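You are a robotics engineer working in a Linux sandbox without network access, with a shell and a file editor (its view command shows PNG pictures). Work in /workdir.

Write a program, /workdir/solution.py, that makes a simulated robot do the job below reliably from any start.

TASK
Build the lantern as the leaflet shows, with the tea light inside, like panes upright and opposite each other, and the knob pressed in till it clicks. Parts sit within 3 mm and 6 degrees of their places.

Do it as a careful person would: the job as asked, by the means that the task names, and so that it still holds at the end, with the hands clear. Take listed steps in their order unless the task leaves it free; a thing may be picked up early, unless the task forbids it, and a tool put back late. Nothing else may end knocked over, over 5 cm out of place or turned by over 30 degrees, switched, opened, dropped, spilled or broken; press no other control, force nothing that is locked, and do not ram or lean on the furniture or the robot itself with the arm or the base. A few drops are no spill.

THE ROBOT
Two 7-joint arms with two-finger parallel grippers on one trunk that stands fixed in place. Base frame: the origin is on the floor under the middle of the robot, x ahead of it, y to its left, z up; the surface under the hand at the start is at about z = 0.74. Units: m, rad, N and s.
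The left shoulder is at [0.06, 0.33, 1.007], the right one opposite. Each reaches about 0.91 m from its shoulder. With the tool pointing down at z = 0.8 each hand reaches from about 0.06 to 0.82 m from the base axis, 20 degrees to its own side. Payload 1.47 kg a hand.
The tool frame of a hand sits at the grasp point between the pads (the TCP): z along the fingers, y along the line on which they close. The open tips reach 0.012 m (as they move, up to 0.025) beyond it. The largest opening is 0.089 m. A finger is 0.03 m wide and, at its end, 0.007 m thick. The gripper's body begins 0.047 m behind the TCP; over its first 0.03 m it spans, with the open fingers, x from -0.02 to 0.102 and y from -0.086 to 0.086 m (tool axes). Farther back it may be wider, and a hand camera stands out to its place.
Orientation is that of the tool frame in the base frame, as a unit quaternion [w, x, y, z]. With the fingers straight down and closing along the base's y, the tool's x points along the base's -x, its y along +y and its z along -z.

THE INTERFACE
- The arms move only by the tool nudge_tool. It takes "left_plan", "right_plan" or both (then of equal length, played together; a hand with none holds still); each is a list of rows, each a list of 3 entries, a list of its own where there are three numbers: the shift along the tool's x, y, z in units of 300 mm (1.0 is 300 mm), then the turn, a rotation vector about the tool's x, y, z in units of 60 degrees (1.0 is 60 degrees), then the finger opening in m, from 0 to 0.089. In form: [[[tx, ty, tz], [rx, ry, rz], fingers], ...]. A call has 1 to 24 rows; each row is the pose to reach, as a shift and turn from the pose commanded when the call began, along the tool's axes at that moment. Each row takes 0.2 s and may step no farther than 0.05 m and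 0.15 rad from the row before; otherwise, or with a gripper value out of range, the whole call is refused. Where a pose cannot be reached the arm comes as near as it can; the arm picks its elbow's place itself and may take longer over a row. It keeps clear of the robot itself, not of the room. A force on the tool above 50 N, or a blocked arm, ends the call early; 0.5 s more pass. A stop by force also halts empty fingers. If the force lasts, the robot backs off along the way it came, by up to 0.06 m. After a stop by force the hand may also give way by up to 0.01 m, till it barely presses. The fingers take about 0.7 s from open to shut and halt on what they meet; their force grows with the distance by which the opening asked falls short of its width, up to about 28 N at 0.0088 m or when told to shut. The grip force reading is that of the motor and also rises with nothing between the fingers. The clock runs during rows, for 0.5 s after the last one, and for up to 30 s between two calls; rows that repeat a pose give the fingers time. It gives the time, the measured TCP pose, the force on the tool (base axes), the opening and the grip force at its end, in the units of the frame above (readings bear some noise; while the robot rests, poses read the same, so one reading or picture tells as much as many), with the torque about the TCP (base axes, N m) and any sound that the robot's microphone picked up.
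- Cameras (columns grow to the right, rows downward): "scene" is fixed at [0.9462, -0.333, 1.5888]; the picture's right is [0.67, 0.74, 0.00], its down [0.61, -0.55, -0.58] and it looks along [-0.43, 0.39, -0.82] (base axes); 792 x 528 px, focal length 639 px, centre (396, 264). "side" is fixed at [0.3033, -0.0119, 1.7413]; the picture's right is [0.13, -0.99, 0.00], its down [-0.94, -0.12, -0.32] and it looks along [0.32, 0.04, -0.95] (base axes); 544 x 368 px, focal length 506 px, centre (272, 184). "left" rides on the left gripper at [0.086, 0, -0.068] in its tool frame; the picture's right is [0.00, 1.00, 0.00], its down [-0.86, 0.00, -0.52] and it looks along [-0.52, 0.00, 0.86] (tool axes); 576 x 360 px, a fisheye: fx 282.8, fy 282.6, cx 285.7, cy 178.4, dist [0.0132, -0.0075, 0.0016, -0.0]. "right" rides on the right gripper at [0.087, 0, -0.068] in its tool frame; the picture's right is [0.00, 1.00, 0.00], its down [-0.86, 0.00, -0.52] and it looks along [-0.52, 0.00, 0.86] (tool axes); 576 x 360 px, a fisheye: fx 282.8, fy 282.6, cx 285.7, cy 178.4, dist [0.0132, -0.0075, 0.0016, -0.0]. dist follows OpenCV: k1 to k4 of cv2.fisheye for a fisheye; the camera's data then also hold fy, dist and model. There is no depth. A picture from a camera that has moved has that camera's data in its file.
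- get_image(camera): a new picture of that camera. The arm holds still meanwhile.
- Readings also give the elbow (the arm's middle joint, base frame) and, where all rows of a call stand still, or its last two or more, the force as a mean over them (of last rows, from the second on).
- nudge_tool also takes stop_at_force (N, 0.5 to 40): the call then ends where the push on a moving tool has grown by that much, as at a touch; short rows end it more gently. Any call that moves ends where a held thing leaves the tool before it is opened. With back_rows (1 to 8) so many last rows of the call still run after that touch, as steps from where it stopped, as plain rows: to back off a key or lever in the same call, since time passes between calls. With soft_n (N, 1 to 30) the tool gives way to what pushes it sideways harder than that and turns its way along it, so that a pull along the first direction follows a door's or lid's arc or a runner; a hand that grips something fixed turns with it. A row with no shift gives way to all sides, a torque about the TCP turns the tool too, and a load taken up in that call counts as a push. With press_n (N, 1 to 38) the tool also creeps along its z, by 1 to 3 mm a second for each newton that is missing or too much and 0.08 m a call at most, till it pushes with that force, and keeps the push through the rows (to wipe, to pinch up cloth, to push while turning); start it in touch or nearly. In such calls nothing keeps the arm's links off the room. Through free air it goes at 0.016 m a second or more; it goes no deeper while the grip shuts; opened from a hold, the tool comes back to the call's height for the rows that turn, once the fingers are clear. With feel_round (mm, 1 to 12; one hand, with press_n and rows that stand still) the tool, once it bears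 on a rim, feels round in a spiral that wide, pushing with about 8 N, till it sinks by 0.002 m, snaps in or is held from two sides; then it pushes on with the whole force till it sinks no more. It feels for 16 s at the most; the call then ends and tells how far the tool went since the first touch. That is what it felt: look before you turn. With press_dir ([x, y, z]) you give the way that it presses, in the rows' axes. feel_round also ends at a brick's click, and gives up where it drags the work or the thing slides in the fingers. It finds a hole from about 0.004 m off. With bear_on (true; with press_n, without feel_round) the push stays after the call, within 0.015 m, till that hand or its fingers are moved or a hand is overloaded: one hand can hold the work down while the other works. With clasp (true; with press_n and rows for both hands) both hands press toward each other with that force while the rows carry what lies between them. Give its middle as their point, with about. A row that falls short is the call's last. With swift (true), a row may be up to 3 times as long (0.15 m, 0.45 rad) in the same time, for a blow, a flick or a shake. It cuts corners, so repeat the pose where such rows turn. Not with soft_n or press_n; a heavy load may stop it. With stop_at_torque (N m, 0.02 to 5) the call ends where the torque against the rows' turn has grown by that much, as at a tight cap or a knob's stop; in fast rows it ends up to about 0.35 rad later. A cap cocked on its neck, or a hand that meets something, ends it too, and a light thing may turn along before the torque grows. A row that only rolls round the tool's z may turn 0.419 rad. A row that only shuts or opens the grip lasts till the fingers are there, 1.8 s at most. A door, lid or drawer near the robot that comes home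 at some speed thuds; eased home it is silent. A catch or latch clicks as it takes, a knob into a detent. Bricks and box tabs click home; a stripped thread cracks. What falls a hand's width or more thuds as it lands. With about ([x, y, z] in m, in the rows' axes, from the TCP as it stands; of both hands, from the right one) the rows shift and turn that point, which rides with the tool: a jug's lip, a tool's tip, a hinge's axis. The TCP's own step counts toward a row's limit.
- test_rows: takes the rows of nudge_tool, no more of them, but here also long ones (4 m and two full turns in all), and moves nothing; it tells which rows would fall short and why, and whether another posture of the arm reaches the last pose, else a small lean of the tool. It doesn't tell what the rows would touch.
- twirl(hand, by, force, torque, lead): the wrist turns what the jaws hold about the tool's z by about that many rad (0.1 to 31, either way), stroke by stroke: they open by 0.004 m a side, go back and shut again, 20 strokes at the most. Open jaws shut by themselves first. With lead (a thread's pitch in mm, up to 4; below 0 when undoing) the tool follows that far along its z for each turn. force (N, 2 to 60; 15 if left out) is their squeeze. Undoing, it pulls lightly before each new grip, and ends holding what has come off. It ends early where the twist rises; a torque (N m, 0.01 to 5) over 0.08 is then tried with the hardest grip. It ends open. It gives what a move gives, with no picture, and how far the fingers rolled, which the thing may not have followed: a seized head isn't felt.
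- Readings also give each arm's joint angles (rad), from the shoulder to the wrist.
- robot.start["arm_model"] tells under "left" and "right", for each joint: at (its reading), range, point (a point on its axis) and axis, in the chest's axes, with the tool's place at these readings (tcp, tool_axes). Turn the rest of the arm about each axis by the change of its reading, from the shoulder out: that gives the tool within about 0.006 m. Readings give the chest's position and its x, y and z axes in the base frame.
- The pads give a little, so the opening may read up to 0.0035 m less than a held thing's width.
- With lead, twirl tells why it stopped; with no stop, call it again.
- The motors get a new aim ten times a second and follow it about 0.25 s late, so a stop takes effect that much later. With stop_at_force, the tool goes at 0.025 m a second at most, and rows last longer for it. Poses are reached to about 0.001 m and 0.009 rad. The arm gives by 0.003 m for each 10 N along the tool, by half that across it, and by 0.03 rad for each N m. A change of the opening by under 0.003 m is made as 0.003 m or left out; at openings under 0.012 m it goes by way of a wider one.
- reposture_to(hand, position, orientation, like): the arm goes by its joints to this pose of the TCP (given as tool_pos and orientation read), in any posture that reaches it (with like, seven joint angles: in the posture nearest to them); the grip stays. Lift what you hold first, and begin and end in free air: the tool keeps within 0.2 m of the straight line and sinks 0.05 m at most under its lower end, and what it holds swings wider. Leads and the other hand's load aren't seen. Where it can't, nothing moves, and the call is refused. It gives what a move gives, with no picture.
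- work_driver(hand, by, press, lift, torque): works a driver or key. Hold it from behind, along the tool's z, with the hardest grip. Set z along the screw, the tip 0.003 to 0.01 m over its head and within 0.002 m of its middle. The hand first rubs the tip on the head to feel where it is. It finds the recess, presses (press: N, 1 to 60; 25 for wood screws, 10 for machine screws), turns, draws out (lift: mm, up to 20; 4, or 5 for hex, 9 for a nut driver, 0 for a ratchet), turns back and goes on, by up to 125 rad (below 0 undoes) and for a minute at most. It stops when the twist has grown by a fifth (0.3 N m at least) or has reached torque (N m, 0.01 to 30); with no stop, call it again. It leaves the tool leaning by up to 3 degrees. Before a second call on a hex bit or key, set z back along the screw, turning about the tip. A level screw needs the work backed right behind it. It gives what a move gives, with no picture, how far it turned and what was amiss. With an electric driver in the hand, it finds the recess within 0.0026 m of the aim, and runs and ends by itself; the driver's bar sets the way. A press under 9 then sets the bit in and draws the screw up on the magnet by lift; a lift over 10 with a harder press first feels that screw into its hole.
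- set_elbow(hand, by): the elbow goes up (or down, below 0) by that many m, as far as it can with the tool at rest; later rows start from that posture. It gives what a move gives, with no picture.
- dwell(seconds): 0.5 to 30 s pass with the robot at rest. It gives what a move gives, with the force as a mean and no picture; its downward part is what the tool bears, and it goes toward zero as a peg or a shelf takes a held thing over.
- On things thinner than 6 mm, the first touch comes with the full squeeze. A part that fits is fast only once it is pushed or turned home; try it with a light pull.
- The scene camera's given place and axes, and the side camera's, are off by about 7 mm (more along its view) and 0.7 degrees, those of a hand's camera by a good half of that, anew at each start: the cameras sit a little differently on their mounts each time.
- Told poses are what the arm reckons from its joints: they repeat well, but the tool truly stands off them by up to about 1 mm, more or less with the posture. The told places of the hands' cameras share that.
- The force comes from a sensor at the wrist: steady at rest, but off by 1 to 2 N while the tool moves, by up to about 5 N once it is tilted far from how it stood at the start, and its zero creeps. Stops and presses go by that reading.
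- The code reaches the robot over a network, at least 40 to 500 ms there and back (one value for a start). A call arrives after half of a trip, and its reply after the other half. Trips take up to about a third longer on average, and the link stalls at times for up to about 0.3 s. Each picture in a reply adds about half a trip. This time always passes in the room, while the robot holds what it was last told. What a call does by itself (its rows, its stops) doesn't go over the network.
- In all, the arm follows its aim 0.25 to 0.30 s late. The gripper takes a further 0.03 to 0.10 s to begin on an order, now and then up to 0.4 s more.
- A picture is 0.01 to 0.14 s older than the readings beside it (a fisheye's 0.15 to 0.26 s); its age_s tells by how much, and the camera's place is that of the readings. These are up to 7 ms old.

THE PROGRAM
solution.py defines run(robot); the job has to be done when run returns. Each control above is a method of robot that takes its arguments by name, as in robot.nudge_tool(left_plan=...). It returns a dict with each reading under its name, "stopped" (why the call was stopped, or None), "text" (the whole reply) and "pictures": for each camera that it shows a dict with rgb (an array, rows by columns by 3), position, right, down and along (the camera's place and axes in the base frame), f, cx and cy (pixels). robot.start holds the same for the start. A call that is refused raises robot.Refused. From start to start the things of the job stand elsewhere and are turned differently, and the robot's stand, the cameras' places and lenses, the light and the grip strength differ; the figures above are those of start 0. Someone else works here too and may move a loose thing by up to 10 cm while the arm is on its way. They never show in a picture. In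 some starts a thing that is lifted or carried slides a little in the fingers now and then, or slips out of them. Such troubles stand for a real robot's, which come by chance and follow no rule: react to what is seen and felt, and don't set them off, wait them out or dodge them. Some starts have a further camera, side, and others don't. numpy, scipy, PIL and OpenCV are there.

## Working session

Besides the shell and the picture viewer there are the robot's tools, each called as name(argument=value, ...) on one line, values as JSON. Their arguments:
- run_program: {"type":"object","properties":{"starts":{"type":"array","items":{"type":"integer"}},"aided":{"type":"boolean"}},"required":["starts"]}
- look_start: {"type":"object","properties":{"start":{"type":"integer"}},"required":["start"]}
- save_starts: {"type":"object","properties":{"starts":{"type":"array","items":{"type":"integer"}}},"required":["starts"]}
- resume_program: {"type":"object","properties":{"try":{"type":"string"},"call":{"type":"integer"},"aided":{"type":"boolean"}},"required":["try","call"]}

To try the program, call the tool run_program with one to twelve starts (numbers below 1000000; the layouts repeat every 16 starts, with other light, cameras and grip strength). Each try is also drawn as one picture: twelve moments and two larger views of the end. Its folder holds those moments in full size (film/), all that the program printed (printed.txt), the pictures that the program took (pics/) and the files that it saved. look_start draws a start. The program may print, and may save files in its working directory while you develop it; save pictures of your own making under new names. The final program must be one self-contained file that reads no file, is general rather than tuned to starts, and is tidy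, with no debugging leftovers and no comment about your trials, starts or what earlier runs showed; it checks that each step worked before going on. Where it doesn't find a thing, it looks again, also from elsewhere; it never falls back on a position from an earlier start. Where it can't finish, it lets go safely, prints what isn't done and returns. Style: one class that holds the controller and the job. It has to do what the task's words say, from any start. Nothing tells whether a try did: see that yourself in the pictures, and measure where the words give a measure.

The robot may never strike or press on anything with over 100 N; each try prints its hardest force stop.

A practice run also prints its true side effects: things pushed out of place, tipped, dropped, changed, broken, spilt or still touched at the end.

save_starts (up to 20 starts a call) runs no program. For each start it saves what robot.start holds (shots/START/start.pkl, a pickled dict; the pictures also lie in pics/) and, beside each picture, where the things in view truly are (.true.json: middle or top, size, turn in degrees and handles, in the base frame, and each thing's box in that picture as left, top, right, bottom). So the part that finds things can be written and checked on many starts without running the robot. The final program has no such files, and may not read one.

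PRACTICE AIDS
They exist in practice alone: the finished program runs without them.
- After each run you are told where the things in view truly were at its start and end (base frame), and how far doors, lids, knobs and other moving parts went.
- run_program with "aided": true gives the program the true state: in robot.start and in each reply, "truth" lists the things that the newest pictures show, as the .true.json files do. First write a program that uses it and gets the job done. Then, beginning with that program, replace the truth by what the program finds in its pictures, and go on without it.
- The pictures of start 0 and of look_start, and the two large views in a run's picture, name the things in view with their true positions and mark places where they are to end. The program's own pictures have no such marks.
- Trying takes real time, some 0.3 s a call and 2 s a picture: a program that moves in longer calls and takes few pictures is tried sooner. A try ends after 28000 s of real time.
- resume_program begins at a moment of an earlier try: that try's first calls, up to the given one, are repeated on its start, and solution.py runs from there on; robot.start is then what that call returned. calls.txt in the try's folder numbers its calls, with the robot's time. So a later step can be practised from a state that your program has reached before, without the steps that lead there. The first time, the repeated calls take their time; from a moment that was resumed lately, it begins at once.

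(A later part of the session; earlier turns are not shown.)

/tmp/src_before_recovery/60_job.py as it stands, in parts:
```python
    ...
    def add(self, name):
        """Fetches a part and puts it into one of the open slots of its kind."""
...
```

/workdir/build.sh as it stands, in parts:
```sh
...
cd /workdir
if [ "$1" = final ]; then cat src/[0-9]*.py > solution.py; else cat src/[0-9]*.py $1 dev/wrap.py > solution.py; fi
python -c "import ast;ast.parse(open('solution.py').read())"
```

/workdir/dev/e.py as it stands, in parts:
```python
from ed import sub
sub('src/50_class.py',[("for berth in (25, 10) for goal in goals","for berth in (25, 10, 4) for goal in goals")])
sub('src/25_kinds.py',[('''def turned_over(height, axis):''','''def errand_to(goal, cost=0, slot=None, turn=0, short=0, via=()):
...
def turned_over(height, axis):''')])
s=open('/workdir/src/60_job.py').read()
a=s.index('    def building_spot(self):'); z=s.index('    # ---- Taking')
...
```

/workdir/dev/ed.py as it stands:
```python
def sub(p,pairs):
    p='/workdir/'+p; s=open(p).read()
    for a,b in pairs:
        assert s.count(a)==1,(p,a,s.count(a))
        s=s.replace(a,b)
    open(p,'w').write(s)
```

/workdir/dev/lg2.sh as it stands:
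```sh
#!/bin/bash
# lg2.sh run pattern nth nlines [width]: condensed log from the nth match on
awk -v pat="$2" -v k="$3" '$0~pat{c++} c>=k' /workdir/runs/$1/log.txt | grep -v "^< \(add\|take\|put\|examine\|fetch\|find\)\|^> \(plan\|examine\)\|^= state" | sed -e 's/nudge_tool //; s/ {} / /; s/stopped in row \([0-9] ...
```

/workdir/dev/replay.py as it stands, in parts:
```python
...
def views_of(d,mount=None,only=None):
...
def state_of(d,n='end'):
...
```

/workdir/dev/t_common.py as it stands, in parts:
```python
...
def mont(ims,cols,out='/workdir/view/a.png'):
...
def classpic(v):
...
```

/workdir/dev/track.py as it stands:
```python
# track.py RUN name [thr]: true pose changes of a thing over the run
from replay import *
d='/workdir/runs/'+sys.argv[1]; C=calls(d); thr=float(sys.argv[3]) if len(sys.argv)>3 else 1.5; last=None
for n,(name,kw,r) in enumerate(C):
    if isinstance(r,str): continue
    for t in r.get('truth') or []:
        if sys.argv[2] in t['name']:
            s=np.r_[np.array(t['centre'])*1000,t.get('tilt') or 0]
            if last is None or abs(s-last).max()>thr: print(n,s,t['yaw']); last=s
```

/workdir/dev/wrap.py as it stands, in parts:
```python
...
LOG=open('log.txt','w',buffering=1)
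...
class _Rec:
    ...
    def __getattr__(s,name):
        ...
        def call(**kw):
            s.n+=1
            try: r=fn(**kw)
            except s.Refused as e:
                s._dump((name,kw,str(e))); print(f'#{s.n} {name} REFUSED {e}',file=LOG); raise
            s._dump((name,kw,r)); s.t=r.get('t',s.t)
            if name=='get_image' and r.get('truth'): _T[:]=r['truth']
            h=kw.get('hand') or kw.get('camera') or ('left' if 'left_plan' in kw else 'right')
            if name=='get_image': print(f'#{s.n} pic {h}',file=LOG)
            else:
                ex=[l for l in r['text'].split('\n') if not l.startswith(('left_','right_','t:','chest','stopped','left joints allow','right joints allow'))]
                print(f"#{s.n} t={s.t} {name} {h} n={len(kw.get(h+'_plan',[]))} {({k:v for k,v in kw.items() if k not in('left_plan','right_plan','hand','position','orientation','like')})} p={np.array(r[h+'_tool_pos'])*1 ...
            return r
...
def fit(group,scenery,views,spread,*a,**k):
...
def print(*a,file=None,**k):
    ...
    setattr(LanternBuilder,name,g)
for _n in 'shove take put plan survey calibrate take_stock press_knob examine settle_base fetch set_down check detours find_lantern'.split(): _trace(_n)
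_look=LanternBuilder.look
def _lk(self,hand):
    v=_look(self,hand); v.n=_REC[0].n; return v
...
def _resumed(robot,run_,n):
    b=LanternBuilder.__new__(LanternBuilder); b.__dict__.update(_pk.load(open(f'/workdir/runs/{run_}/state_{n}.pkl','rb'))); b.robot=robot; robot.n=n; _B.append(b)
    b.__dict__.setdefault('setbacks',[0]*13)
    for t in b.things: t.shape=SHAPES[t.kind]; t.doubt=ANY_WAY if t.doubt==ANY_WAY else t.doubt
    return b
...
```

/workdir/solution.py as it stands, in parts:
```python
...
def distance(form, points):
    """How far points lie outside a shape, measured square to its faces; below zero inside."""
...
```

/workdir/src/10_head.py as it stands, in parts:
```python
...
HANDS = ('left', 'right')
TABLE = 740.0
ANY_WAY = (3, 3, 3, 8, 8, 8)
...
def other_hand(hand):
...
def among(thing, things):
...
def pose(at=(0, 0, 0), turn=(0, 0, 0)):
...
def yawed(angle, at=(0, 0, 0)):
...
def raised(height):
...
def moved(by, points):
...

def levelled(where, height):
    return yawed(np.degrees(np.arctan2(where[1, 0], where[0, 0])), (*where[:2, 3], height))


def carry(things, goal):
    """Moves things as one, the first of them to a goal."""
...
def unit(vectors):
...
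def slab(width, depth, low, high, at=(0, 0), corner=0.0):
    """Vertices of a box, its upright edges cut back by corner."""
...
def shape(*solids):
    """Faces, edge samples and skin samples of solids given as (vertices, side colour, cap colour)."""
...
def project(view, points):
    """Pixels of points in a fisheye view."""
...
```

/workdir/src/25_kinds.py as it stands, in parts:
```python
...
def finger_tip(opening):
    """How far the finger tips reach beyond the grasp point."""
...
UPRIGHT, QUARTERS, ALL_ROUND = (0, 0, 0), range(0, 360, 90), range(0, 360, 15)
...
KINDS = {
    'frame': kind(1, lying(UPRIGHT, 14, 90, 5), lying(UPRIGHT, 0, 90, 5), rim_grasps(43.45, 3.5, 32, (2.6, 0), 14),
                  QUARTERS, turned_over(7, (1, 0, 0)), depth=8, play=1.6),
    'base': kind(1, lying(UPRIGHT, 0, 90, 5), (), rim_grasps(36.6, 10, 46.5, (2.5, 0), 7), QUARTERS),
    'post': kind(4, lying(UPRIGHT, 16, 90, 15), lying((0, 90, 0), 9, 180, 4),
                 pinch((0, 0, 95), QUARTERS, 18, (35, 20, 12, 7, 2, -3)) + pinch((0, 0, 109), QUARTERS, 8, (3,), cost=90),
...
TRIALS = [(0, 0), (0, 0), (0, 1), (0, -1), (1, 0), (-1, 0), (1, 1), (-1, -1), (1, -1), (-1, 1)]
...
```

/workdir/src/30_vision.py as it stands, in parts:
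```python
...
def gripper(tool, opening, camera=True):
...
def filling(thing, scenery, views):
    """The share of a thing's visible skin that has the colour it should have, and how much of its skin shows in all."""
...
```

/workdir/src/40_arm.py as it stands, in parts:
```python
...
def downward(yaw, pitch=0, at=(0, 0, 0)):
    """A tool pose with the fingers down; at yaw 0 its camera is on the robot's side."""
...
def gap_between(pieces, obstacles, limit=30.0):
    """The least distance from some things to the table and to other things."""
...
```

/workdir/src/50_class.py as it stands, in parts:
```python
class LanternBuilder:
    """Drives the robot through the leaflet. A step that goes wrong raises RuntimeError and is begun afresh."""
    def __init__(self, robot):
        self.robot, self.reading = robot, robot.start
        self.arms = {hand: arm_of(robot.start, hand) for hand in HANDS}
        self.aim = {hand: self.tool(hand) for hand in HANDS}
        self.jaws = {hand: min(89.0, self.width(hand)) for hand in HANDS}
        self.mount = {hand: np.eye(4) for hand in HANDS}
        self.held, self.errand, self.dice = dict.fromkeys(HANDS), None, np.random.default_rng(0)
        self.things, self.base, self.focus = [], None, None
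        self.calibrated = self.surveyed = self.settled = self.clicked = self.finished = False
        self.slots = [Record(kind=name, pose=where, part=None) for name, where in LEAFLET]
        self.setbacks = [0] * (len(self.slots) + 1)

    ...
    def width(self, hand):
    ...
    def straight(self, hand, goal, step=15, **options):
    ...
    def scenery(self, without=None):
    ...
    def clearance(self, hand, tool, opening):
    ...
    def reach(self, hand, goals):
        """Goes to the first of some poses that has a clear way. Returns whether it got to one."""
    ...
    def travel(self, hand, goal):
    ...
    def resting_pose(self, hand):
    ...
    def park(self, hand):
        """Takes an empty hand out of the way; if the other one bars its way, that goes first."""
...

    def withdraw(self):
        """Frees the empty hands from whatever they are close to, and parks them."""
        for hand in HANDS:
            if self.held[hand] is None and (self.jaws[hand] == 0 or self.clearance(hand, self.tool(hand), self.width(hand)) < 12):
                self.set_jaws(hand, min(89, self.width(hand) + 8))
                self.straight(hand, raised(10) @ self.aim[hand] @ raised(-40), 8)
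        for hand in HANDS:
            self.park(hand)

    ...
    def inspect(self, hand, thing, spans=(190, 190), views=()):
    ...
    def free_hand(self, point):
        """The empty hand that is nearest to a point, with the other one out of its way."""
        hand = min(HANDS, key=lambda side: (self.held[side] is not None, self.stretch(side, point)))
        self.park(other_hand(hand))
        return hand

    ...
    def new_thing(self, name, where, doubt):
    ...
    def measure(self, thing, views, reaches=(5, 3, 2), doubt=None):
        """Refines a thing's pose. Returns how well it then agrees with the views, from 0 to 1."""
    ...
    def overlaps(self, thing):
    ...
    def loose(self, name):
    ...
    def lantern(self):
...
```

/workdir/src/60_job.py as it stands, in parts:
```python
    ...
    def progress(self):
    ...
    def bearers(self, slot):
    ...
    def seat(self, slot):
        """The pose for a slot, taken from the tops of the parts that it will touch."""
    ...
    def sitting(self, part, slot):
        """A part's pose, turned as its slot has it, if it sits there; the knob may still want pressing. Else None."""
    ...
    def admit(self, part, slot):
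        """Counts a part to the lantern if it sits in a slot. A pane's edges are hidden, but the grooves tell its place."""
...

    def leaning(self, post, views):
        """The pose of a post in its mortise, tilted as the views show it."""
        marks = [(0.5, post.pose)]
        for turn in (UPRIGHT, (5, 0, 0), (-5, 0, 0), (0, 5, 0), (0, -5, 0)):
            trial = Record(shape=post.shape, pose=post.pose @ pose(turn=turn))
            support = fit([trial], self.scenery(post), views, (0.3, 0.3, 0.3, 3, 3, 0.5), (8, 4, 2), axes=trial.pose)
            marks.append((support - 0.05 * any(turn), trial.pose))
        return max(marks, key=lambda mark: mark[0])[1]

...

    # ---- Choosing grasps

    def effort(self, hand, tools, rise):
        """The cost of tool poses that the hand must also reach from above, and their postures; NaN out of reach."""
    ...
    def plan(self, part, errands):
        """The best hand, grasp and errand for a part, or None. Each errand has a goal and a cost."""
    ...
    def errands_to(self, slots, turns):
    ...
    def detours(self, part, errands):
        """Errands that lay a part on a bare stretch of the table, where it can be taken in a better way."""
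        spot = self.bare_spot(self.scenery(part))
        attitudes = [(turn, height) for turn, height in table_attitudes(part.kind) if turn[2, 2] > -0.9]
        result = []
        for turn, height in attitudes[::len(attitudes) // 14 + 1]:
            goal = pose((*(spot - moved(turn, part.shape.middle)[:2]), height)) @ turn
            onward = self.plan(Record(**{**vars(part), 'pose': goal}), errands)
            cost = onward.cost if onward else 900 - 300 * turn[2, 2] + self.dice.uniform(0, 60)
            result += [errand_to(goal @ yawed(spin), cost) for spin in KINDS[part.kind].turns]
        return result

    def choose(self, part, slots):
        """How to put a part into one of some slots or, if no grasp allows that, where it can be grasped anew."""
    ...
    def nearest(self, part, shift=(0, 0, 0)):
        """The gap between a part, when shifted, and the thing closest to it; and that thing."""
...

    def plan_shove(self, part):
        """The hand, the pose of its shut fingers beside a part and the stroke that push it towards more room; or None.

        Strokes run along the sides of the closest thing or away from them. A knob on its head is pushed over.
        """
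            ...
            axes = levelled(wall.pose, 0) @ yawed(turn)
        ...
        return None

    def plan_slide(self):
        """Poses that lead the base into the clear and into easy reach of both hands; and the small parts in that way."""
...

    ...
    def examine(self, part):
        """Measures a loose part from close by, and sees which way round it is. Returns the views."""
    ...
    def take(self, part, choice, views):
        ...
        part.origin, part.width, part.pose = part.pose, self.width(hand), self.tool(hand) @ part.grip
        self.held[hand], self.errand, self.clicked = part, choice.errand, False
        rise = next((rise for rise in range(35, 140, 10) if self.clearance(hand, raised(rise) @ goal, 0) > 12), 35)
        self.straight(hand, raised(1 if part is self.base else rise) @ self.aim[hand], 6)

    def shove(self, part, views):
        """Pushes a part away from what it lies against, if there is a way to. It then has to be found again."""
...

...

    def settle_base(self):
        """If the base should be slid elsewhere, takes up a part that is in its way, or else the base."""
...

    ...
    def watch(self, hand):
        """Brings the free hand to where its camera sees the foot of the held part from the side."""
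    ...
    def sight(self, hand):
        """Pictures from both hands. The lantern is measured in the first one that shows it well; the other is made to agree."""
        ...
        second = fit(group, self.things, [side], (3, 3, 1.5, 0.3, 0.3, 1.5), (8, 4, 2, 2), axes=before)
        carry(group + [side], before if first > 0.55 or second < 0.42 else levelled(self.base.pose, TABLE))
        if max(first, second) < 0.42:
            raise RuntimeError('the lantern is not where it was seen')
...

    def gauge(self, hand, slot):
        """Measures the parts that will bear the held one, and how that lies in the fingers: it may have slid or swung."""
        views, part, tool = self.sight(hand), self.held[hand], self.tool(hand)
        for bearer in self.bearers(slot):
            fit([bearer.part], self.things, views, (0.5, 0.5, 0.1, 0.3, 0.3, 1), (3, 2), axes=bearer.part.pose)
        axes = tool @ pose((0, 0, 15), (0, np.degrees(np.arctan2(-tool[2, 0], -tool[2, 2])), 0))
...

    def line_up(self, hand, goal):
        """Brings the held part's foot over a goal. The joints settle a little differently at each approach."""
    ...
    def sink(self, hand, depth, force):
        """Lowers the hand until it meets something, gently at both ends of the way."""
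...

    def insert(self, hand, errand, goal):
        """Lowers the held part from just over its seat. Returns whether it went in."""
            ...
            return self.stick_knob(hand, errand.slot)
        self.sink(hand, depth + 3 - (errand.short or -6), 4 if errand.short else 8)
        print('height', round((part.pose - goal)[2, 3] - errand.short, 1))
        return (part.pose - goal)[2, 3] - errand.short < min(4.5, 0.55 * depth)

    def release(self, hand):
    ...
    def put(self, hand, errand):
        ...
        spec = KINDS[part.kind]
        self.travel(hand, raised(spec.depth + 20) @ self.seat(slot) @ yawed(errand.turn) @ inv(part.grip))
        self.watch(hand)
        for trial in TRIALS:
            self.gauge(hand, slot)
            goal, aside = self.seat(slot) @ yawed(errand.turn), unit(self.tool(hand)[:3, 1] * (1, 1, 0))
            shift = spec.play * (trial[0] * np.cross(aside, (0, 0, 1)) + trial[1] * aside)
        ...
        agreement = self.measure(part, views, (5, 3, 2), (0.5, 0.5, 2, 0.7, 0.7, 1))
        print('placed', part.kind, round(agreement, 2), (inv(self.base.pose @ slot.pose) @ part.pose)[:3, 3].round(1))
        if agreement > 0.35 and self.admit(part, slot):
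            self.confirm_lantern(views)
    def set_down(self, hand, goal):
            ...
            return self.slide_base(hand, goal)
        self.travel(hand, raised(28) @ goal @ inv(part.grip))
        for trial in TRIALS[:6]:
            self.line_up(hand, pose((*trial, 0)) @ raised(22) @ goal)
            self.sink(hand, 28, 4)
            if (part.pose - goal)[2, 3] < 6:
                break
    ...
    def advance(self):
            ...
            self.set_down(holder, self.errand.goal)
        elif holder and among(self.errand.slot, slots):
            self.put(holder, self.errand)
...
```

```bash
cd /workdir/dev && python - <<'E'
from ed import sub
s=open('/workdir/src/60_job.py').read()
a=s.index("    def leaning(self, post, views):"); b=s.index("    # ---- Choosing grasps")
s=s[:a]+'''    def crooked(self):
        """The slots whose posts lean. A light touch tips a post, and it may stay jammed so."""
        return [slot for slot in self.slots if slot.kind == 'post' and slot.part and tilt_of(slot.part.pose) > 1.7]

    def plumb(self, slots, views):
        """Sees which of the posts in some slots have come to lean, or stand upright again."""
        for slot in [slot for slot in slots if slot.kind == 'post' and slot.part]:
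            marks = [(0.5, slot.part.pose)]
            for turn in (UPRIGHT, (5, 0, 0), (-5, 0, 0), (0, 5, 0), (0, -5, 0)):
                trial = Record(shape=slot.part.shape, pose=self.base.pose @ slot.pose @ pose(turn=turn))
                support = fit([trial], self.scenery(slot.part), views, (0.3, 0.3, 0.3, 3, 3, 0.5), (8, 4, 2), axes=trial.pose)
                marks.append((support - 0.05 * any(turn), trial.pose))
                if support > 0.8:
                    break
            found = max(marks, key=lambda mark: mark[0])[1]
            if among(slot, self.crooked()) or tilt_of(found) > 1.7:
                slot.part.pose = found

    def dismiss(self, slot):
        """Counts a slot's part as loose again, and so the panes that it bears."""
        for other in [other for other in self.slots if other.part and among(slot, self.bearers(other))] + [slot]:
            other.part.doubt, other.part = ANY_WAY, None

    def confirm_lantern(self, views):
        """Empties the slots of parts that have been upset. Those that others have shut in stay as they are."""
        filled = [slot for slot in self.slots if slot.part is not None]
        filled = filled[-1:] if self.slots[-3].part else filled[1:]
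        self.plumb(filled, views)
        for slot in filled[::-1]:
            share, shown = filling(slot.part, self.scenery(slot.part), views)
            if shown > 0.2 and share < 0.3:
                self.things = self.scenery(slot.part)
                self.dismiss(slot)

    def intruders(self):
        """The loose parts that lie on the base or reach over it."""
        parts = [thing for name, spec in KINDS.items() if spec.depth for thing in self.loose(name)]
        skins = [moved(inv(self.base.pose) @ part.pose, part.shape.skin) for part in parts]
        return [part for part, skin in zip(parts, skins) if ((abs(skin[:, :2]).max(1) < 58) & (skin[:, 2] > 13)).any()]

'''+s[b:]
a=s.index("    def plan_shove(self, part):"); b=s.index("    def plan_slide(self):")
s=s[:a]+'''    def plan_push(self, part, options):
        """Of some costs, poses of the shut fingers and strokes from there: the best pose and stroke and its hand; or None."""
        tools = np.reshape([[tool, pose(stroke) @ tool] for _, tool, stroke in options], (-1, 2, 4, 4))
        hands = [hand for hand in HANDS if options and self.held[hand] is None]
        costs = np.array([self.effort(hand, tools, 45)[0].max(1) + [option[0] for option in options] for hand in hands])
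        others = [thing for thing in self.scenery(part) if not among(thing, self.held.values())]
        for side, k in sorted(np.argwhere(np.isfinite(costs)), key=lambda index: costs[tuple(index)]):
            _, tool, stroke = options[k]
            if all(gap_between(gripper(pose(shift) @ tool, 0), others, 2) > 1.2
                   for shift in (*np.linspace(0, stroke, 7), -30 * tool[:3, 2])):
                return hands[side], tool, stroke
        return None

    def plan_shove(self, part):
        """A push that takes a part towards more room.

        Strokes run along the sides of the closest thing or away from them. A knob on its head is pushed over.
        """
        points, others, options = moved(part.pose, part.shape.skin), self.scenery(part), []
        crowd, (gap, wall) = np.vstack([moved(thing.pose, thing.shape.skin[:200]) for thing in others]), self.nearest(part)
        level = points[:, 2].min() + (21 if part.kind == 'knob' and part.pose[2, 2] < -0.9 else 2)
        for turn, length in itertools.product(range(0, 360, 45), (40, 70, 110, 160)):
            axes = levelled(wall.pose, 0) @ yawed(turn)
            stroke, local = length * axes[:3, 0], moved(inv(axes), points)
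            if min(self.nearest(part, stroke * share)[0] for share in np.linspace(0, 1, 9)) > min(2, gap) - 1:
                room = norm((crowd - points.mean(0) - stroke)[:, :2], axis=1) - 0.4 * (crowd[:, 2] - TABLE)
                stretch = min(self.stretch(hand, points.mean(0) + stroke) for hand in HANDS)
                cost = 0.3 * length - 3 * min(70, room.min()) + max(620, stretch) + 5 * max(0, 420 - points[0, 0] - stroke[0])
                for aside, yaw, pitch in itertools.product(range(-15, 16, 3), (90, 270), (0, -12, 12, -24, 24)):
                    tip = (local[:, 0].min() - 10, local[:, 1].mean() + aside, level + 15 * abs(np.radians(pitch)))
                    options.append((cost + 2 * abs(aside), axes @ downward(yaw, pitch, tip) @ raised(-finger_tip(0)), stroke))
        return self.plan_push(part, options)

    def plan_straightening(self, slot):
        """A push on the head of a leaning post that ends where its side will be when it stands upright."""
        upright, head = self.base.pose @ slot.pose, slab(18, 18, 92, 105)
        axes = yawed(np.angle(slot.part.pose[:2, 2] @ (-1, -1j), deg=True), moved(upright, (0, 0, 95)))
        start, end = (moved(inv(axes) @ where, head)[:, 0].min() for where in (slot.part.pose, upright))
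        return self.plan_push(slot.part, [
            (0, axes @ downward(yaw, pitch, (start - 14, 0, 0)) @ raised(-finger_tip(0)), (end - start + 6.5) * axes[:3, 0])
            for yaw in (90, 270) for pitch in (0, -15, 15, -30, 30)])

'''+s[b:]
a=s.index("    def shove(self, part, views):"); b=s.index("    def settle_base(self):")
s=s[:a]+'''    def push(self, hand, tool, stroke, grounded=False):
        """Makes a stroke with the shut fingers; if grounded, just clear of what lies under them."""
        self.reach(other_hand(hand), [self.resting_pose(other_hand(hand))])
        self.jaws[hand] = 0.0
        self.travel(hand, tool @ raised(-35))
        self.straight(hand, tool, 3, stop_at_force=5)
        if grounded:
            self.sink(hand, 4, 3)
            self.straight(hand, raised(0.8) @ self.aim[hand])
        self.straight(hand, pose(stroke) @ self.aim[hand], 3, stop_at_force=6)
        self.straight(hand, pose(-4 * unit(stroke)) @ self.aim[hand] @ raised(-40), 5)

    def shove(self, part, views):
        """Pushes a part away from what it lies against, if there is a way to. It then has to be found again."""
        gap, wall = self.nearest(part)
        if gap < 25 and wall.doubt and not among(wall, self.lantern()):
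            self.measure(wall, views, (3, 2))
        choice = self.plan_shove(part)
        if choice is not None:
            self.push(*choice, grounded=True)
            self.things = self.scenery(part)

    def straighten(self, slot):
        """Pushes a leaning post upright. If it does not stay so, it has to be put in anew."""
        self.focus = slot.part.pose[:2, 3]
        for _ in range(2):
            choice = self.plan_straightening(slot)
            if choice is not None:
                self.push(*choice)
            self.plumb([slot], self.inspect(self.free_hand(self.focus), slot.part))
            if not among(slot, self.crooked()):
                return
        self.dismiss(slot)
        raise RuntimeError('a post does not stand upright')

    def fetch(self, slots):
        """Takes up a part for one of some slots, unless it sits there already; but first any other that is in the way."""
        name = slots[0].kind
        if not self.loose(name):
            raise RuntimeError(f'no {name} is to be seen')
        part = min(self.loose(name) + self.intruders(), key=lambda thing: (
            thing.kind != name or all(self.sitting(thing, slot) is None for slot in slots), thing.kind == name,
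            norm((thing.pose - self.base.pose)[:2, 3]) / (3 if thing.doubt == ANY_WAY else 1)))
        views = self.examine(part)
        if part.kind != name:
            choice = self.plan(part, self.detours(part, self.errands_to([slot for slot in self.slots if slot.kind == part.kind], (0,))))
        elif any(self.admit(part, slot) for slot in slots):
            return self.confirm_lantern(views)
        else:
            choice = self.choose(part, slots)
        if choice is None:
            self.shove(part, views)
            raise RuntimeError(f'the {part.kind} could not be grasped as it lay')
        self.take(part, choice, views)

'''+s[b:]
open('/workdir/src/60_job.py','w').write(s)
sub('src/10_head.py',[("def levelled(where, height):",'''def tilt_of(where):
    return np.degrees(np.arccos(np.clip(where[2, 2], -1, 1)))


def levelled(where, height):''')])
sub('src/60_job.py',[
("""        carry(group + [side], before if first > 0.55 or second < 0.42 else levelled(self.base.pose, TABLE))
""","""        leads = second > 0.42 and first < np.clip(second - 0.1, 0.55, 0.7)
        carry(group + [side], levelled(self.base.pose, TABLE) if leads else before)
"""),
("""        for bearer in self.bearers(slot):
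            fit([bearer.part]""","""        self.plumb(self.bearers(slot), views)
        for bearer in self.bearers(slot):
            fit([bearer.part]"""),
("""    def insert(self, hand, errand, goal):""",'''    def thread_pane(self, hand, errand, goal):
        """Lowers the held pane into its grooves. If it misses one, it tips the post with too little force to feel."""
        pane = self.held[hand]
        for height in (74, errand.short):
            self.sink(hand, (pane.pose - goal)[2, 3] - height, 4)
            self.plumb(self.bearers(errand.slot), self.sight(hand))
            if (pane.pose - goal)[2, 3] > height + 4.5 or self.crooked():
                return False
        return True

    def insert(self, hand, errand, goal):'''),
("""        self.sink(hand, depth + 3 - (errand.short or -6), 4 if errand.short else 8)
        print('height', round((part.pose - goal)[2, 3] - errand.short, 1))
        return (part.pose - goal)[2, 3] - errand.short < min(4.5, 0.55 * depth)
""","""        if errand.short:
            return self.thread_pane(hand, errand, goal)
        self.sink(hand, depth + 9, 4 if part.kind == 'tea light' else 8)
        return (part.pose - goal)[2, 3] < min(4.5, 0.55 * depth)
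"""),
("""        self.travel(hand, raised(spec.depth + 20) @ self.seat(slot) @ yawed(errand.turn) @ inv(part.grip))
        self.watch(hand)
        for trial in TRIALS:
            self.gauge(hand, slot)
""","""        self.travel(hand, raised(spec.depth + spec.sag + 20) @ self.seat(slot) @ yawed(errand.turn) @ inv(part.grip))
        self.watch(hand)
        if spec.sag:
            self.gauge(hand, slot)
            self.straight(hand, raised(spec.depth + 15) @ self.seat(slot) @ yawed(errand.turn) @ inv(part.grip), 8)
        for trial in TRIALS:
            self.gauge(hand, slot)
            if self.crooked():
                return
"""),
("""        print('placed', part.kind, round(agreement, 2), (inv(self.base.pose @ slot.pose) @ part.pose)[:3, 3].round(1))
        if agreement > 0.35 and""","""        if agreement > (0.35 if errand.short else 0.6) and"""),
("""        self.travel(hand, raised(28) @ goal @ inv(part.grip))
        for trial in TRIALS[:6]:
            self.line_up(hand, pose((*trial, 0)) @ raised(22) @ goal)
            self.sink(hand, 28, 4)
""","""        hover = 22 + KINDS[part.kind].sag
        self.travel(hand, raised(hover + 6) @ goal @ inv(part.grip))
        for trial in TRIALS[:6]:
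            self.line_up(hand, pose((*trial, hover)) @ goal)
            self.sink(hand, hover + 6, 4)
"""),
("""        elif holder and among(self.errand.slot, slots):""","""        elif self.crooked() and (holder or not self.intruders()):
            self.straighten(self.crooked()[0])
        elif holder and among(self.errand.slot, slots):"""),
('''        """Errands that lay a part on a bare stretch of the table, where it can be taken in a better way."""''',
 '''        """Errands that put a part where it can be taken in a better way: on a bare stretch of the table, or in its block."""'''),
("""        result = []
        for turn, height in attitudes[::len(attitudes) // 14 + 1]:
            goal = pose((*(spot - moved(turn, part.shape.middle)[:2]), height)) @ turn
            onward = self.plan(Record(**{**vars(part), 'pose': goal}), errands)
            cost = onward.cost if onward else 900 - 300 * turn[2, 2] + self.dice.uniform(0, 60)
""","""        goals = [pose((*(spot - moved(turn, part.shape.middle)[:2]), height)) @ turn for turn, height in attitudes[::len(attitudes) // 14 + 1]]
        goals += [where for spec, where in self.homes if spec is KINDS[part.kind] and not self.overlaps(self.new_thing(part.kind, where, None))]
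        result = []
        for goal in goals:
            onward = self.plan(Record(**{**vars(part), 'pose': goal}), errands)
            cost = onward.cost if onward else 900 - 300 * goal[2, 2] + self.dice.uniform(0, 60)
"""),
("""        self.held[hand], self.errand, self.clicked = part, choice.errand, False
""","""        self.held[hand], self.errand, self.clicked = part, choice.errand, False
        if KINDS[part.kind].sag and part.doubt != ANY_WAY:
            self.homes.append((KINDS[part.kind], part.origin))
"""),
])
sub('src/50_class.py',[("self.things, self.base, self.focus = [], None, None","self.things, self.homes, self.base, self.focus = [], [], None, None")])
E
grep -n "overlaps" -A3 ../src/50_class.py | head -8
```

```text
244:    def overlaps(self, thing):
245-        points = moved(thing.pose, thing.shape.skin[:200])
246-        return any((distance(other.shape, moved(inv(other.pose), points)) < (3 if other.kind == thing.kind else -1)).mean() > 0.25
247-                   for other in self.things)
--
275:            if self.missing(name) > 0 and agreement > least and not self.overlaps(thing):
276-                self.things.append(thing)
277-
```

```bash
cd /workdir/dev && python - <<'E'
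from ed import sub
sub('src/50_class.py',[
("""        return any((distance(other.shape, moved(inv(other.pose), points)) < (3 if other.kind == thing.kind else -1)).mean() > 0.25
                   for other in self.things)""","""        return any((distance(other.shape, moved(inv(other.pose), points))
                    < (3 if KINDS[other.kind] is KINDS[thing.kind] else -1)).mean() > 0.25 for other in self.things)"""),
('''    def withdraw(self):
        """Frees the empty hands from whatever they are close to, and parks them."""
        for hand in HANDS:
''','''    def lift(self, hand, least):
        """Raises the held part straight up until it is clear of all things. The base is only eased off the table."""
        rise = next((rise for rise in range(least, 150, 10) if self.clearance(hand, raised(rise) @ self.aim[hand], 0) > 12), 35)
        self.straight(hand, raised(1 if self.held[hand] is self.base else rise) @ self.aim[hand], 6)

    def withdraw(self):
        """Frees the hands from whatever they are close to, and parks the empty ones."""
        for hand in HANDS:
            if self.held[hand]:
                self.lift(hand, 0)
'''),
("            if self.held[hand] is None and (self.jaws[hand] == 0 or self.clearance(hand, self.tool(hand), self.width(hand)) < 12):",
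 "            elif self.jaws[hand] == 0 or self.clearance(hand, self.tool(hand), self.width(hand)) < 12:"),
])
sub('src/60_job.py',[
("""        rise = next((rise for rise in range(35, 140, 10) if self.clearance(hand, raised(rise) @ goal, 0) > 12), 35)
        self.straight(hand, raised(1 if part is self.base else rise) @ self.aim[hand], 6)
""","        self.lift(hand, 35)\n"),
("        self.reach(other_hand(hand), [self.resting_pose(other_hand(hand))])\n","        self.park(other_hand(hand))\n"),
("""        self.focus = slot.part.pose[:2, 3]
        for _ in range(2):""","""        for hand in sorted(HANDS, key=lambda side: self.held[side] is not None):
            self.reach(hand, [self.resting_pose(hand)])
        self.focus = slot.part.pose[:2, 3]
        for _ in range(2):"""),
("self.plumb([slot], self.inspect(self.free_hand(self.focus), slot.part))","self.plumb([slot], self.inspect(self.free_hand(slot.part.pose[:2, 3]), slot.part))"),
])
sub('dev/wrap.py',[("'shove take put","'straighten insert shove take put"),
("    b.__dict__.setdefault('setbacks',[0]*13)\n","    b.__dict__.setdefault('setbacks',[0]*13); b.__dict__.setdefault('homes',[])\n"),
("_look=LanternBuilder.look\n","""_admit=LanternBuilder.admit
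def _adm(self,part,slot):
    off=(inv(self.base.pose@slot.pose)@part.pose)[:3,3].round(1); r=_admit(self,part,slot)
    if r: print('placed',part.kind,off,file=LOG)
    return r
LanternBuilder.admit=_adm
_look=LanternBuilder.look
"""),
("""                ex=[l for l""","""                if 'DRILL' in globals() and DRILL.get('fired'): print('DROP',DRILL.pop('fired'),file=LOG)
                ex=[l for l"""),
("""            s.n+=1
""","""            s.n+=1
            if 'DRILL' in globals() and name=='nudge_tool': _drill(kw)
""")])
sub('dev/replay.py',[("    b.__dict__.setdefault('setbacks',[0]*13)\n","    b.__dict__.setdefault('setbacks',[0]*13); b.__dict__.setdefault('homes',[])\n")])
E
cat > exp_drill.py <<'E'

# drop drill: opens the fingers on the way for some parts
DRILL=dict(p={'tea light':.5,'post':.35,'red pane':.55,'green pane':.55,'frame':.55,'roof':.55,'knob':.55},done=set(),rng=None)
_lift=LanternBuilder.lift
def _lf(self,hand,least):
    part=self.held[hand]
    if DRILL['rng'] is None: DRILL['rng']=np.random.default_rng(int(abs(self.base.pose[:2,3]).sum()*1000))
    r=DRILL['rng']
    if least and self.progress() not in DRILL['done'] and self.errand.slot is not None:
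        DRILL['done'].add(self.progress())
        if r.random()<DRILL['p'].get(part.kind,0): DRILL['arm']=dict(hand=hand,skip=int(r.random()<0.75),w=part.width,kind=part.kind)
    _lift(self,hand,least)
LanternBuilder.lift=_lf
def _drill(kw):
    a=DRILL.get('arm'); plan=a and kw.get(a['hand']+'_plan')
    if not plan: return
    if a['skip']: a['skip']-=1; return
    k=int(DRILL['rng'].integers(min(2,len(plan)-1),max(3,min(14,len(plan)-3))))
    plan+=[list(plan[-1]) for _ in range(min(24-len(plan),max(0,k+8-len(plan))))]
    for row in plan[k:k+3]: row[2]=min(0.089,(a['w']+7)/1000)
    DRILL['fired']=(a['kind'],k,len(plan)); del DRILL['arm']
E
cd .. && ./build.sh dev/exp_drill.py && python -m pyflakes solution.py 2>/dev/null | head; cd dev; cat > t10.py <<'E'
from replay import *
# straightening plan on a real leaning post, and plumb on frame gauge views
b=state_of('024_start73',[int(f.split('_')[-1][:-4]) for f in sorted(glob.glob('/workdir/runs/024_start73/state_[0-9]*.pkl'),key=lambda f:int(f.split('_')[-1][:-4]))][7])
print(b.progress())
for k in range(1,5):
  for turn in ((7,0,0),(0,-7,0),(5,-5,0),(-7,0,0)):
    s=b.slots[k]; keep=s.part.pose; s.part.pose=keep@pose(turn=turn); c=b.plan_straightening(s); print(k,turn,len(b.crooked()),c and (c[0],moved(inv(b.base.pose@s.pose),c[1][:3,3]),c[2].round(1)@(b.base.pose@s.pose)[:3,:3])); s.part.pose=keep
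E
python t10.py
```

```text
7
1 (7, 0, 0) 1 ('right', array([ -1.64, -35.73, 119.26]), array([ 0.84, 18.88,  0.  ]))
1 (0, -7, 0) 1 ('right', array([-36.17,  -0.28, 119.29]), array([19.62,  0.13, -0.02]))
1 (5, -5, 0) 1 ('right', array([-28.66, -27.26, 119.28]), array([14.04, 13.36, -0.01]))
1 (-7, 0, 0) 1 ('right', array([ -1.55,  36.45, 119.26]), array([  0.83, -19.55,  -0.  ]))
2 (7, 0, 0) 1 ('right', array([  0.29, -35.69, 119.23]), array([-0.15, 19.12,  0.02]))
2 (0, -7, 0) 1 ('right', array([-36.27,   0.23, 119.25]), array([19.71, -0.18,  0.  ]))
2 (5, -5, 0) 1 ('right', array([-28.23, -28.03, 119.23]), array([13.85, 13.77,  0.01]))
2 (-7, 0, 0) 1 None
3 (7, 0, 0) 1 ('right', array([  1.41, -35.68, 119.26]), array([-0.76, 18.84, -0.  ]))
3 (0, -7, 0) 1 ('right', array([-35.85,  -0.81, 119.23]), array([19.13,  0.45,  0.02]))
3 (5, -5, 0) 1 ('right', array([-26.93, -28.9 , 119.24]), array([13.17, 14.09,  0.01]))
3 (-7, 0, 0) 1 ('right', array([ -0.1 ,  36.08, 119.25]), array([  0.03, -19.52,   0.  ]))
4 (7, 0, 0) 1 ('right', array([  0.03, -35.94, 119.29]), array([-0.04, 19.42, -0.02]))
4 (0, -7, 0) 1 ('right', array([-36.44,  -1.26, 119.26]), array([19.64,  0.73, -0.  ]))
4 (5, -5, 0) 1 ('right', array([-27.5 , -28.96, 119.29]), array([13.57, 14.28, -0.01]))
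4 (-7, 0, 0) 1 None
```

run_program(starts=[80,81,88,89], aided=true)

```text
start 80: the program ran to its end; ended at 406 s after 149 calls; force stops 0; side effects: none; picture: runs/025_start80/film.png
truly, at the start (base frame, m): lantern base middle [0.594, 0.035, 0.747], turned 102.0 degrees; grooved post middle [0.716, 0.367, 0.808], turned 87.0 degrees; grooved post middle [0.714, 0.315, 0.808], turned 177.0 degrees; grooved post middle [0.711, 0.263, 0.808], turned 87.0 degrees; grooved post middle [0.709, 0.211, 0.808], turned 177.0 degrees; battery tea light middle [0.479, 0.021, 0.76], turned -19.0 degrees; red star pane middle [0.639, -0.095, 0.797], turned 17.0 degrees; green tree pane middle [0.67, -0.191, 0.797], turned 17.0 degrees; red star pane middle [0.654, -0.143, 0.797], turned 17.0 degrees; green tree pane middle [0.685, -0.238, 0.797], turned 17.0 degrees; top frame middle [0.503, 0.368, 0.757], turned -52.0 degrees; lantern roof middle [0.436, -0.101, 0.76], turned 102.0 degrees; brass knob middle [0.751, 0.442, 0.747], turned 65.0 degrees; frame rest middle [0.503, 0.368, 0.747], turned -52.0 degrees; post block middle [0.711, 0.263, 0.748], turned -93.0 degrees
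truly, at the end (base frame, m): lantern base middle [0.594, 0.036, 0.747], turned 102.0 degrees; grooved post middle [0.716, 0.367, 0.808], turned 87.0 degrees; grooved post middle [0.714, 0.315, 0.808], turned 177.0 degrees; grooved post middle [0.711, 0.263, 0.808], turned 87.0 degrees; grooved post middle [0.626, 0.086, 0.806], turned -78.0 degrees; battery tea light middle [0.594, 0.036, 0.765], turned 2.0 degrees; red star pane middle [0.639, -0.095, 0.797], turned 17.0 degrees; green tree pane middle [0.67, -0.191, 0.797], turned 17.0 degrees; red star pane middle [0.654, -0.143, 0.797], turned 17.0 degrees; green tree pane middle [0.685, -0.238, 0.797], turned 17.0 degrees; top frame middle [0.503, 0.368, 0.757], turned -52.0 degrees; lantern roof middle [0.436, -0.101, 0.76], turned 102.0 degrees; brass knob middle [0.751, 0.442, 0.747], turned 65.0 degrees; pane block middle [0.662, -0.166, 0.751], turned -73.0 degrees; post block middle [0.711, 0.263, 0.748], turned -93.0 degrees; leaflet middle [0.89, 0.109, 0.873], turned -81.0 degrees
Setback: the tea light is not where it was seen.
Setback: the post slipped out of the fingers.
CRASH AttributeError("'types.SimpleNamespace' object has no attribute 'kind'") ['build:1674', 'advance:1636', 'put:1581', 'confirm_lantern:1163', 'plumb:1146', 'fit:1748']

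start 81: the program ran to its end; ended at 2638 s after 794 calls; force stops 0; side effects: none; picture: runs/025_start81/film.png
truly, at the start (base frame, m): lantern base middle [0.512, 0.087, 0.747], turned -13.0 degrees; grooved post middle [0.678, 0.413, 0.808], turned 85.0 degrees; grooved post middle [0.674, 0.361, 0.808], turned 175.0 degrees; grooved post middle [0.669, 0.309, 0.808], turned 85.0 degrees; grooved post middle [0.665, 0.257, 0.808], turned 175.0 degrees; battery tea light middle [0.446, 0.269, 0.76], turned 112.0 degrees; red star pane middle [0.707, 0.071, 0.797], turned 1.0 degrees; green tree pane middle [0.709, -0.029, 0.797], turned 1.0 degrees; red star pane middle [0.708, 0.021, 0.797], turned 1.0 degrees; green tree pane middle [0.71, -0.079, 0.797], turned 1.0 degrees; top frame middle [0.47, 0.463, 0.757], turned -86.0 degrees; lantern roof middle [0.619, -0.177, 0.76], turned -176.0 degrees; brass knob middle [0.605, 0.238, 0.747], turned -53.0 degrees; post block middle [0.67, 0.309, 0.748], turned -95.0 degrees; frame rest middle [0.47, 0.463, 0.747], turned -86.0 degrees; pane block middle [0.709, -0.002, 0.751], turned -89.0 degrees
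truly, at the end (base frame, m): lantern base middle [0.512, 0.087, 0.747], turned -13.0 degrees; grooved post middle [0.678, 0.413, 0.808], turned 85.0 degrees; grooved post middle [0.674, 0.361, 0.808], turned 175.0 degrees; grooved post middle [0.669, 0.309, 0.808], turned 85.0 degrees; grooved post middle [0.665, 0.257, 0.808], turned 175.0 degrees; battery tea light middle [0.513, 0.183, 0.758], turned 179.0 degrees; red star pane middle [0.707, 0.071, 0.797], turned 1.0 degrees; green tree pane middle [0.709, -0.029, 0.797], turned 1.0 degrees; red star pane middle [0.708, 0.021, 0.797], turned 1.0 degrees; green tree pane middle [0.71, -0.079, 0.797], turned 1.0 degrees; top frame middle [0.47, 0.463, 0.757], turned -86.0 degrees; lantern roof middle [0.619, -0.177, 0.76], turned -176.0 degrees; brass knob middle [0.605, 0.238, 0.747], turned -53.0 degrees; frame rest middle [0.47, 0.463, 0.747], turned -86.0 degrees
Setback: the tea light slipped out of the fingers.
Setback: no tea light is to be seen.
Setback: no tea light is to be seen.
Setback: no tea light is to be seen.
Setback: no tea light is to be seen.
Setback: no tea light is to be seen.
Setback: no tea light is to be seen.
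Setback: no tea light is to be seen.
Setback: no tea light is to be seen.
Setback: no tea light is to be seen.
Not done: tea light, post, post, post, post, red pane, red pane, green pane, green pane, frame, roof, knob, click of the knob.
real 2423 cpu 779

start 88: the program ran to its end; ended at 374 s after 133 calls; force stops 0; side effects: none; picture: runs/025_start88/film.png
truly, at the start (base frame, m): lantern base middle [0.562, 0.026, 0.747], turned 98.0 degrees; grooved post middle [0.625, 0.353, 0.808], turned 121.0 degrees; grooved post middle [0.652, 0.308, 0.808], turned -149.0 degrees; grooved post middle [0.678, 0.263, 0.808], turned 121.0 degrees; grooved post middle [0.705, 0.218, 0.808], turned -149.0 degrees; battery tea light middle [0.46, -0.102, 0.76], turned 7.0 degrees; red star pane middle [0.654, -0.166, 0.797], turned -8.0 degrees; green tree pane middle [0.641, -0.265, 0.797], turned -8.0 degrees; red star pane middle [0.647, -0.216, 0.797], turned -8.0 degrees; green tree pane middle [0.634, -0.315, 0.797], turned -8.0 degrees; top frame middle [0.495, 0.298, 0.757], turned -84.0 degrees; lantern roof middle [0.484, -0.259, 0.76], turned 139.0 degrees; brass knob middle [0.695, 0.115, 0.747], turned -172.0 degrees; frame rest middle [0.495, 0.298, 0.747], turned -84.0 degrees; post block middle [0.678, 0.263, 0.748], turned -59.0 degrees
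truly, at the end (base frame, m): lantern base middle [0.562, 0.026, 0.747], turned 98.0 degrees; grooved post middle [0.625, 0.353, 0.808], turned 121.0 degrees; grooved post middle [0.652, 0.308, 0.808], turned -149.0 degrees; grooved post middle [0.678, 0.263, 0.808], turned 121.0 degrees; grooved post middle [0.597, 0.074, 0.806], turned -172.0 degrees; battery tea light middle [0.562, 0.026, 0.765], turned -9.0 degrees; red star pane middle [0.654, -0.166, 0.797], turned -8.0 degrees; green tree pane middle [0.641, -0.265, 0.797], turned -8.0 degrees; red star pane middle [0.647, -0.216, 0.797], turned -8.0 degrees; green tree pane middle [0.634, -0.315, 0.797], turned -8.0 degrees; top frame middle [0.495, 0.298, 0.757], turned -84.0 degrees; lantern roof middle [0.484, -0.259, 0.76], turned 139.0 degrees; brass knob middle [0.695, 0.115, 0.747], turned -172.0 degrees; post block middle [0.678, 0.263, 0.748], turned -59.0 degrees; frame rest middle [0.495, 0.298, 0.747], turned -84.0 degrees; leaflet middle [0.898, 0.068, 0.873], turned -94.0 degrees
Setback: the tea light slipped out of the fingers.
CRASH AttributeError("'types.SimpleNamespace' object has no attribute 'kind'") ['build:1674', 'advance:1636', 'put:1581', 'confirm_lantern:1163', 'plumb:1146', 'fit:1748']

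start 89: the program ran to its end; ended at 550 s after 202 calls; force stops 0; side effects: none; picture: runs/025_start89/film.png
truly, at the start (base frame, m): lantern base middle [0.551, -0.069, 0.747], turned -178.0 degrees; grooved post middle [0.71, 0.322, 0.808], turned 82.0 degrees; grooved post middle [0.703, 0.271, 0.808], turned 172.0 degrees; grooved post middle [0.696, 0.219, 0.808], turned 82.0 degrees; grooved post middle [0.689, 0.168, 0.808], turned 172.0 degrees; battery tea light middle [0.801, 0.176, 0.76], turned -74.0 degrees; red star pane middle [0.686, -0.211, 0.797], turned 15.0 degrees; green tree pane middle [0.713, -0.307, 0.797], turned 15.0 degrees; red star pane middle [0.7, -0.259, 0.797], turned 15.0 degrees; green tree pane middle [0.726, -0.356, 0.797], turned 15.0 degrees; top frame middle [0.558, 0.182, 0.757], turned -97.0 degrees; lantern roof middle [0.51, -0.221, 0.76], turned -6.0 degrees; brass knob middle [0.764, 0.032, 0.747], turned -180.0 degrees; pane block middle [0.706, -0.282, 0.751], turned -75.0 degrees
truly, at the end (base frame, m): lantern base middle [0.551, -0.07, 0.747], turned -178.0 degrees; grooved post middle [0.71, 0.322, 0.808], turned 82.0 degrees; grooved post middle [0.703, 0.271, 0.808], turned 172.0 degrees; grooved post middle [0.696, 0.219, 0.808], turned 82.0 degrees; grooved post middle [0.591, -0.026, 0.806], turned -178.0 degrees; battery tea light middle [0.55, -0.069, 0.765], turned 28.0 degrees; red star pane middle [0.686, -0.211, 0.797], turned 15.0 degrees; green tree pane middle [0.713, -0.307, 0.797], turned 15.0 degrees; red star pane middle [0.7, -0.259, 0.797], turned 15.0 degrees; green tree pane middle [0.726, -0.356, 0.797], turned 15.0 degrees; top frame middle [0.558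, 0.182, 0.757], turned -97.0 degrees; lantern roof middle [0.51, -0.221, 0.76], turned -6.0 degrees; brass knob middle [0.764, 0.032, 0.747], turned -180.0 degrees; frame rest middle [0.558, 0.182, 0.747], turned -97.0 degrees; post block middle [0.696, 0.219, 0.748], turned -98.0 degrees; pane block middle [0.706, -0.282, 0.751], turned -75.0 degrees
Setback: the tea light slipped out of the fingers.
Setback: the post is not where it was seen.
Setback: the tea light is not where it was seen.
Setback: the post slipped out of the fingers.
CRASH AttributeError("'types.SimpleNamespace' object has no attribute 'kind'") ['build:1674', 'advance:1636', 'put:1581', 'confirm_lantern:1163', 'plumb:1146', 'fit:1748']
```

```bash
cd /workdir/dev && python - <<'E'
from ed import sub
sub('src/60_job.py',[("trial = Record(shape=slot.part.shape, pose=self.base.pose @ slot.pose @ pose(turn=turn))","trial = self.new_thing('post', self.base.pose @ slot.pose @ pose(turn=turn), None)")])
E
python track.py 025_start81 "tea light" | head; cd ..; dev/lg2.sh 025_start81 "DROP" 1 40 170; cat dev/pics.py
```

```text
0 [446. 269. 760.   0.] 112.0
56 [446. 269. 795.   0.] 111.0
57 [513. 183. 758.  90.] 179.0
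DROP ('tea light', 2, 10)
#57 left n=10 p=[513.2 86.4 808.] w=0.0 F=[0.2, -0.3, -0.1] 
Setback: the tea light slipped out of the fingers.
> survey []
#58 left n=3 p=[513.2 86.5 808.] w=8.1 F=[0.3, 0.0, -0.1] 
#59 left n=8 p=[513.3 87.3 858.1] w=8.1 F=[0.1, -0.3, -0.2] 
#60 left n=22 p=[369.9 539.7 1059.8] w=8.1 F=[0.3, -0.3, -0.1] 
#61 left n=15 p=[588.7 217.4 1006.8] w=88.4 F=[0.2, -0.4, -0.2] 
#62 #63 left n=16 p=[553.3 53.1 972.1] w=88.4 F=[0.2, -0.1, -0.5] 
#64 #65 left n=16 p=[430.8 17.9 952.2] w=88.4 F=[0.1, -0.2, -0.3] 
#66 #67 left n=10 p=[412.1 124. 952.1] w=88.4 F=[0.2, -0.3, -0.2] 
#68 #69 left n=16 p=[487. -62.8 1007.5] w=88.4 F=[-0.1, -0.2, -0.3] 
#70 > find_lantern []
 fit base v=5 q=0.97 at [513.31 86.63 740.13] ERR [1.31 -0.38 0.15] yaw -0.4 tilt 0.0/0
 fit post v=5 q=0.97 at [666.86 257.16 756.55] ERR [1.76 0.31 1.05] yaw -90.1 tilt 0.2/0
 fit red pane v=5 q=0.94 at [709.12 72.29 745.58] ERR [2.12 0.02 0.57] yaw 0.1 tilt 1.4/2
 fit knob v=5 q=0.86 at [611.74 231.04 745.87] ERR [1.27 -0.05 0.69] yaw 2.9 tilt 78.4/79
 fit post block v=4 q=0.90 at [670.6 308.75 739.96] moved [0.13 0.3 0.12] turned [-0.14 -0.33 0.25]
 fit pane block v=5 q=0.90 at [710. -2.81 741.57] ERR [1.1 -0.81 2.07] yaw 0.2 tilt 0.5/0
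> take_stock []
 fit tea light v=5 q=0.11 at [586.16 223. 764.08] ERR [88.47 45.55 -6.78] yaw 38.9 tilt 128.3/90
 fit tea light v=5 q=0.15 at [595.82 267.28 756.38] ERR [84.57 63.79 -4.39] yaw 14.4 tilt 97.7/90
 fit tea light v=5 q=0.06 at [574.43 204.08 761.11] ERR [73.2 38.15 3.85] yaw -42.6 tilt 87.9/90
 fit tea light v=5 q=0.12 at [587.39 214.52 762.18] ERR [87.65 41.26 -8.46] yaw -40.3 tilt 127.5/90
 fit tea light v=5 q=0.10 at [580.97 234.38 771.22] ERR [82.77 50.62 -1.3] yaw -3.3 tilt 134.4/90
 fit tea light v=5 q=0.01 at [813.3 9.94 805.95] ERR [315.87 -173.46 34.23] yaw -14.4 tilt 131.4/90
 fit tea light v=5 q=0.20 at [586.11 248.85 762.27] ERR [88.02 54.75 -4.97] yaw 38.2 tilt 116.4/90
 fit tea light v=5 q=0.06 at [576.43 232.47 760.99] ERR [82.77 51.05 -4.38] yaw -1.6 tilt 110.8/90
 fit tea light v=5 q=0.16 at [826.19 38.82 796.49] ERR [320.45 -161.72 30.13] yaw 3.8 tilt 113.8/90
 fit tea light v=5 q=0.11 at [586.16 223. 764.08] ERR [88.47 45.55 -6.78] yaw 38.9 tilt 128.3/90
 fit tea light v=5 q=0.15 at [595.82 267.28 756.38] ERR [84.57 63.79 -4.39] yaw 14.4 tilt 97.7/90
 fit tea light v=5 q=0.06 at [574.43 204.08 761.11] ERR [73.2 38.15 3.85] yaw -42.6 tilt 87.9/90
 fit tea light v=5 q=0.12 at [587.39 214.52 762.18] ERR [87.65 41.26 -8.46] yaw -40.3 tilt 127.5/90
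 fit tea light v=5 q=0.10 at [580.97 234.38 771.22] ERR [82.77 50.62 -1.3] yaw -3.3 tilt 134.4/90
 fit tea light v=5 q=0.01 at [813.3 9.94 805.95] ERR [315.87 -173.46 34.23] yaw -14.4 tilt 131.4/90
 fit tea light v=5 q=0.20 at [586.11 248.85 762.27] ERR [88.02 54.75 -4.97] yaw 38.2 tilt 116.4/90
 fit tea light v=5 q=0.06 at [576.43 232.47 760.99] ERR [82.77 51.05 -4.38] yaw -1.6 tilt 110.8/90
 fit tea light v=5 q=0.16 at [826.19 38.82 796.49] ERR [320.45 -161.72 30.13] yaw 3.8 tilt 113.8/90
 fit tea light v=5 q=0.11 at [586.16 223. 764.08] ERR [88.47 45.55 -6.78] yaw 38.9 tilt 128.3/90
 fit tea light v=5 q=0.15 at [595.82 267.28 756.38] ERR [84.57 63.79 -4.39] yaw 14.4 tilt 97.7/90
from replay import *
# pics.py run cols scale n[:x0,y0,x1,y1] ...
C=calls('runs/'+sys.argv[1]); ims=[]
for a in sys.argv[4:]:
    n,_,c=a.partition(':'); i=list(C[int(n)][2]['pictures'].values())[0]['rgb'][:,:,::-1]
    if c: x0,y0,x1,y1=map(int,c.split(',')); i=i[y0:y1,x0:x1]
    i=cv2.resize((255*(i/255.)**0.7).astype(np.uint8),None,fx=float(sys.argv[3]),fy=float(sys.argv[3]),interpolation=cv2.INTER_CUBIC); cv2.putText(i,n,(4,14),0,0.5,(255,255,0),1); ims.append(i)
mont(ims,int(sys.argv[2]))
```

```bash
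cd /workdir/dev && cat > around.py <<'E'
# around.py RUN name n n n ... : crops around a thing's true place, with the class picture
from replay import *
d='/workdir/runs/'+sys.argv[1]; N=list(map(int,sys.argv[3:])); b,V=views_of(d,state_of(sys.argv[1]).mount,only=N); top=[];bot=[]
for n in N:
    v=V[n]; c=[t for t in v.truth if sys.argv[2] in t['name']][int(os.environ.get('K',0))]; u=project(v,np.array(c['centre'])*1000); r=int(os.environ.get('R',45)); sc=300/(2*r)
    f=lambda im:cv2.resize(cv2.getRectSubPix(im,(2*r,2*r),tuple(map(float,u))),None,fx=sc,fy=sc,interpolation=cv2.INTER_CUBIC)
    top.append(f((255*(v.rgb[:,:,::-1]/255.)**0.8).astype(np.uint8))); bot.append(f(classpic(v)))
mont(top+bot,len(N))
E
python around.py 025_start81 "tea light" 62 64 66 68 70
```

```text
(no output)
```

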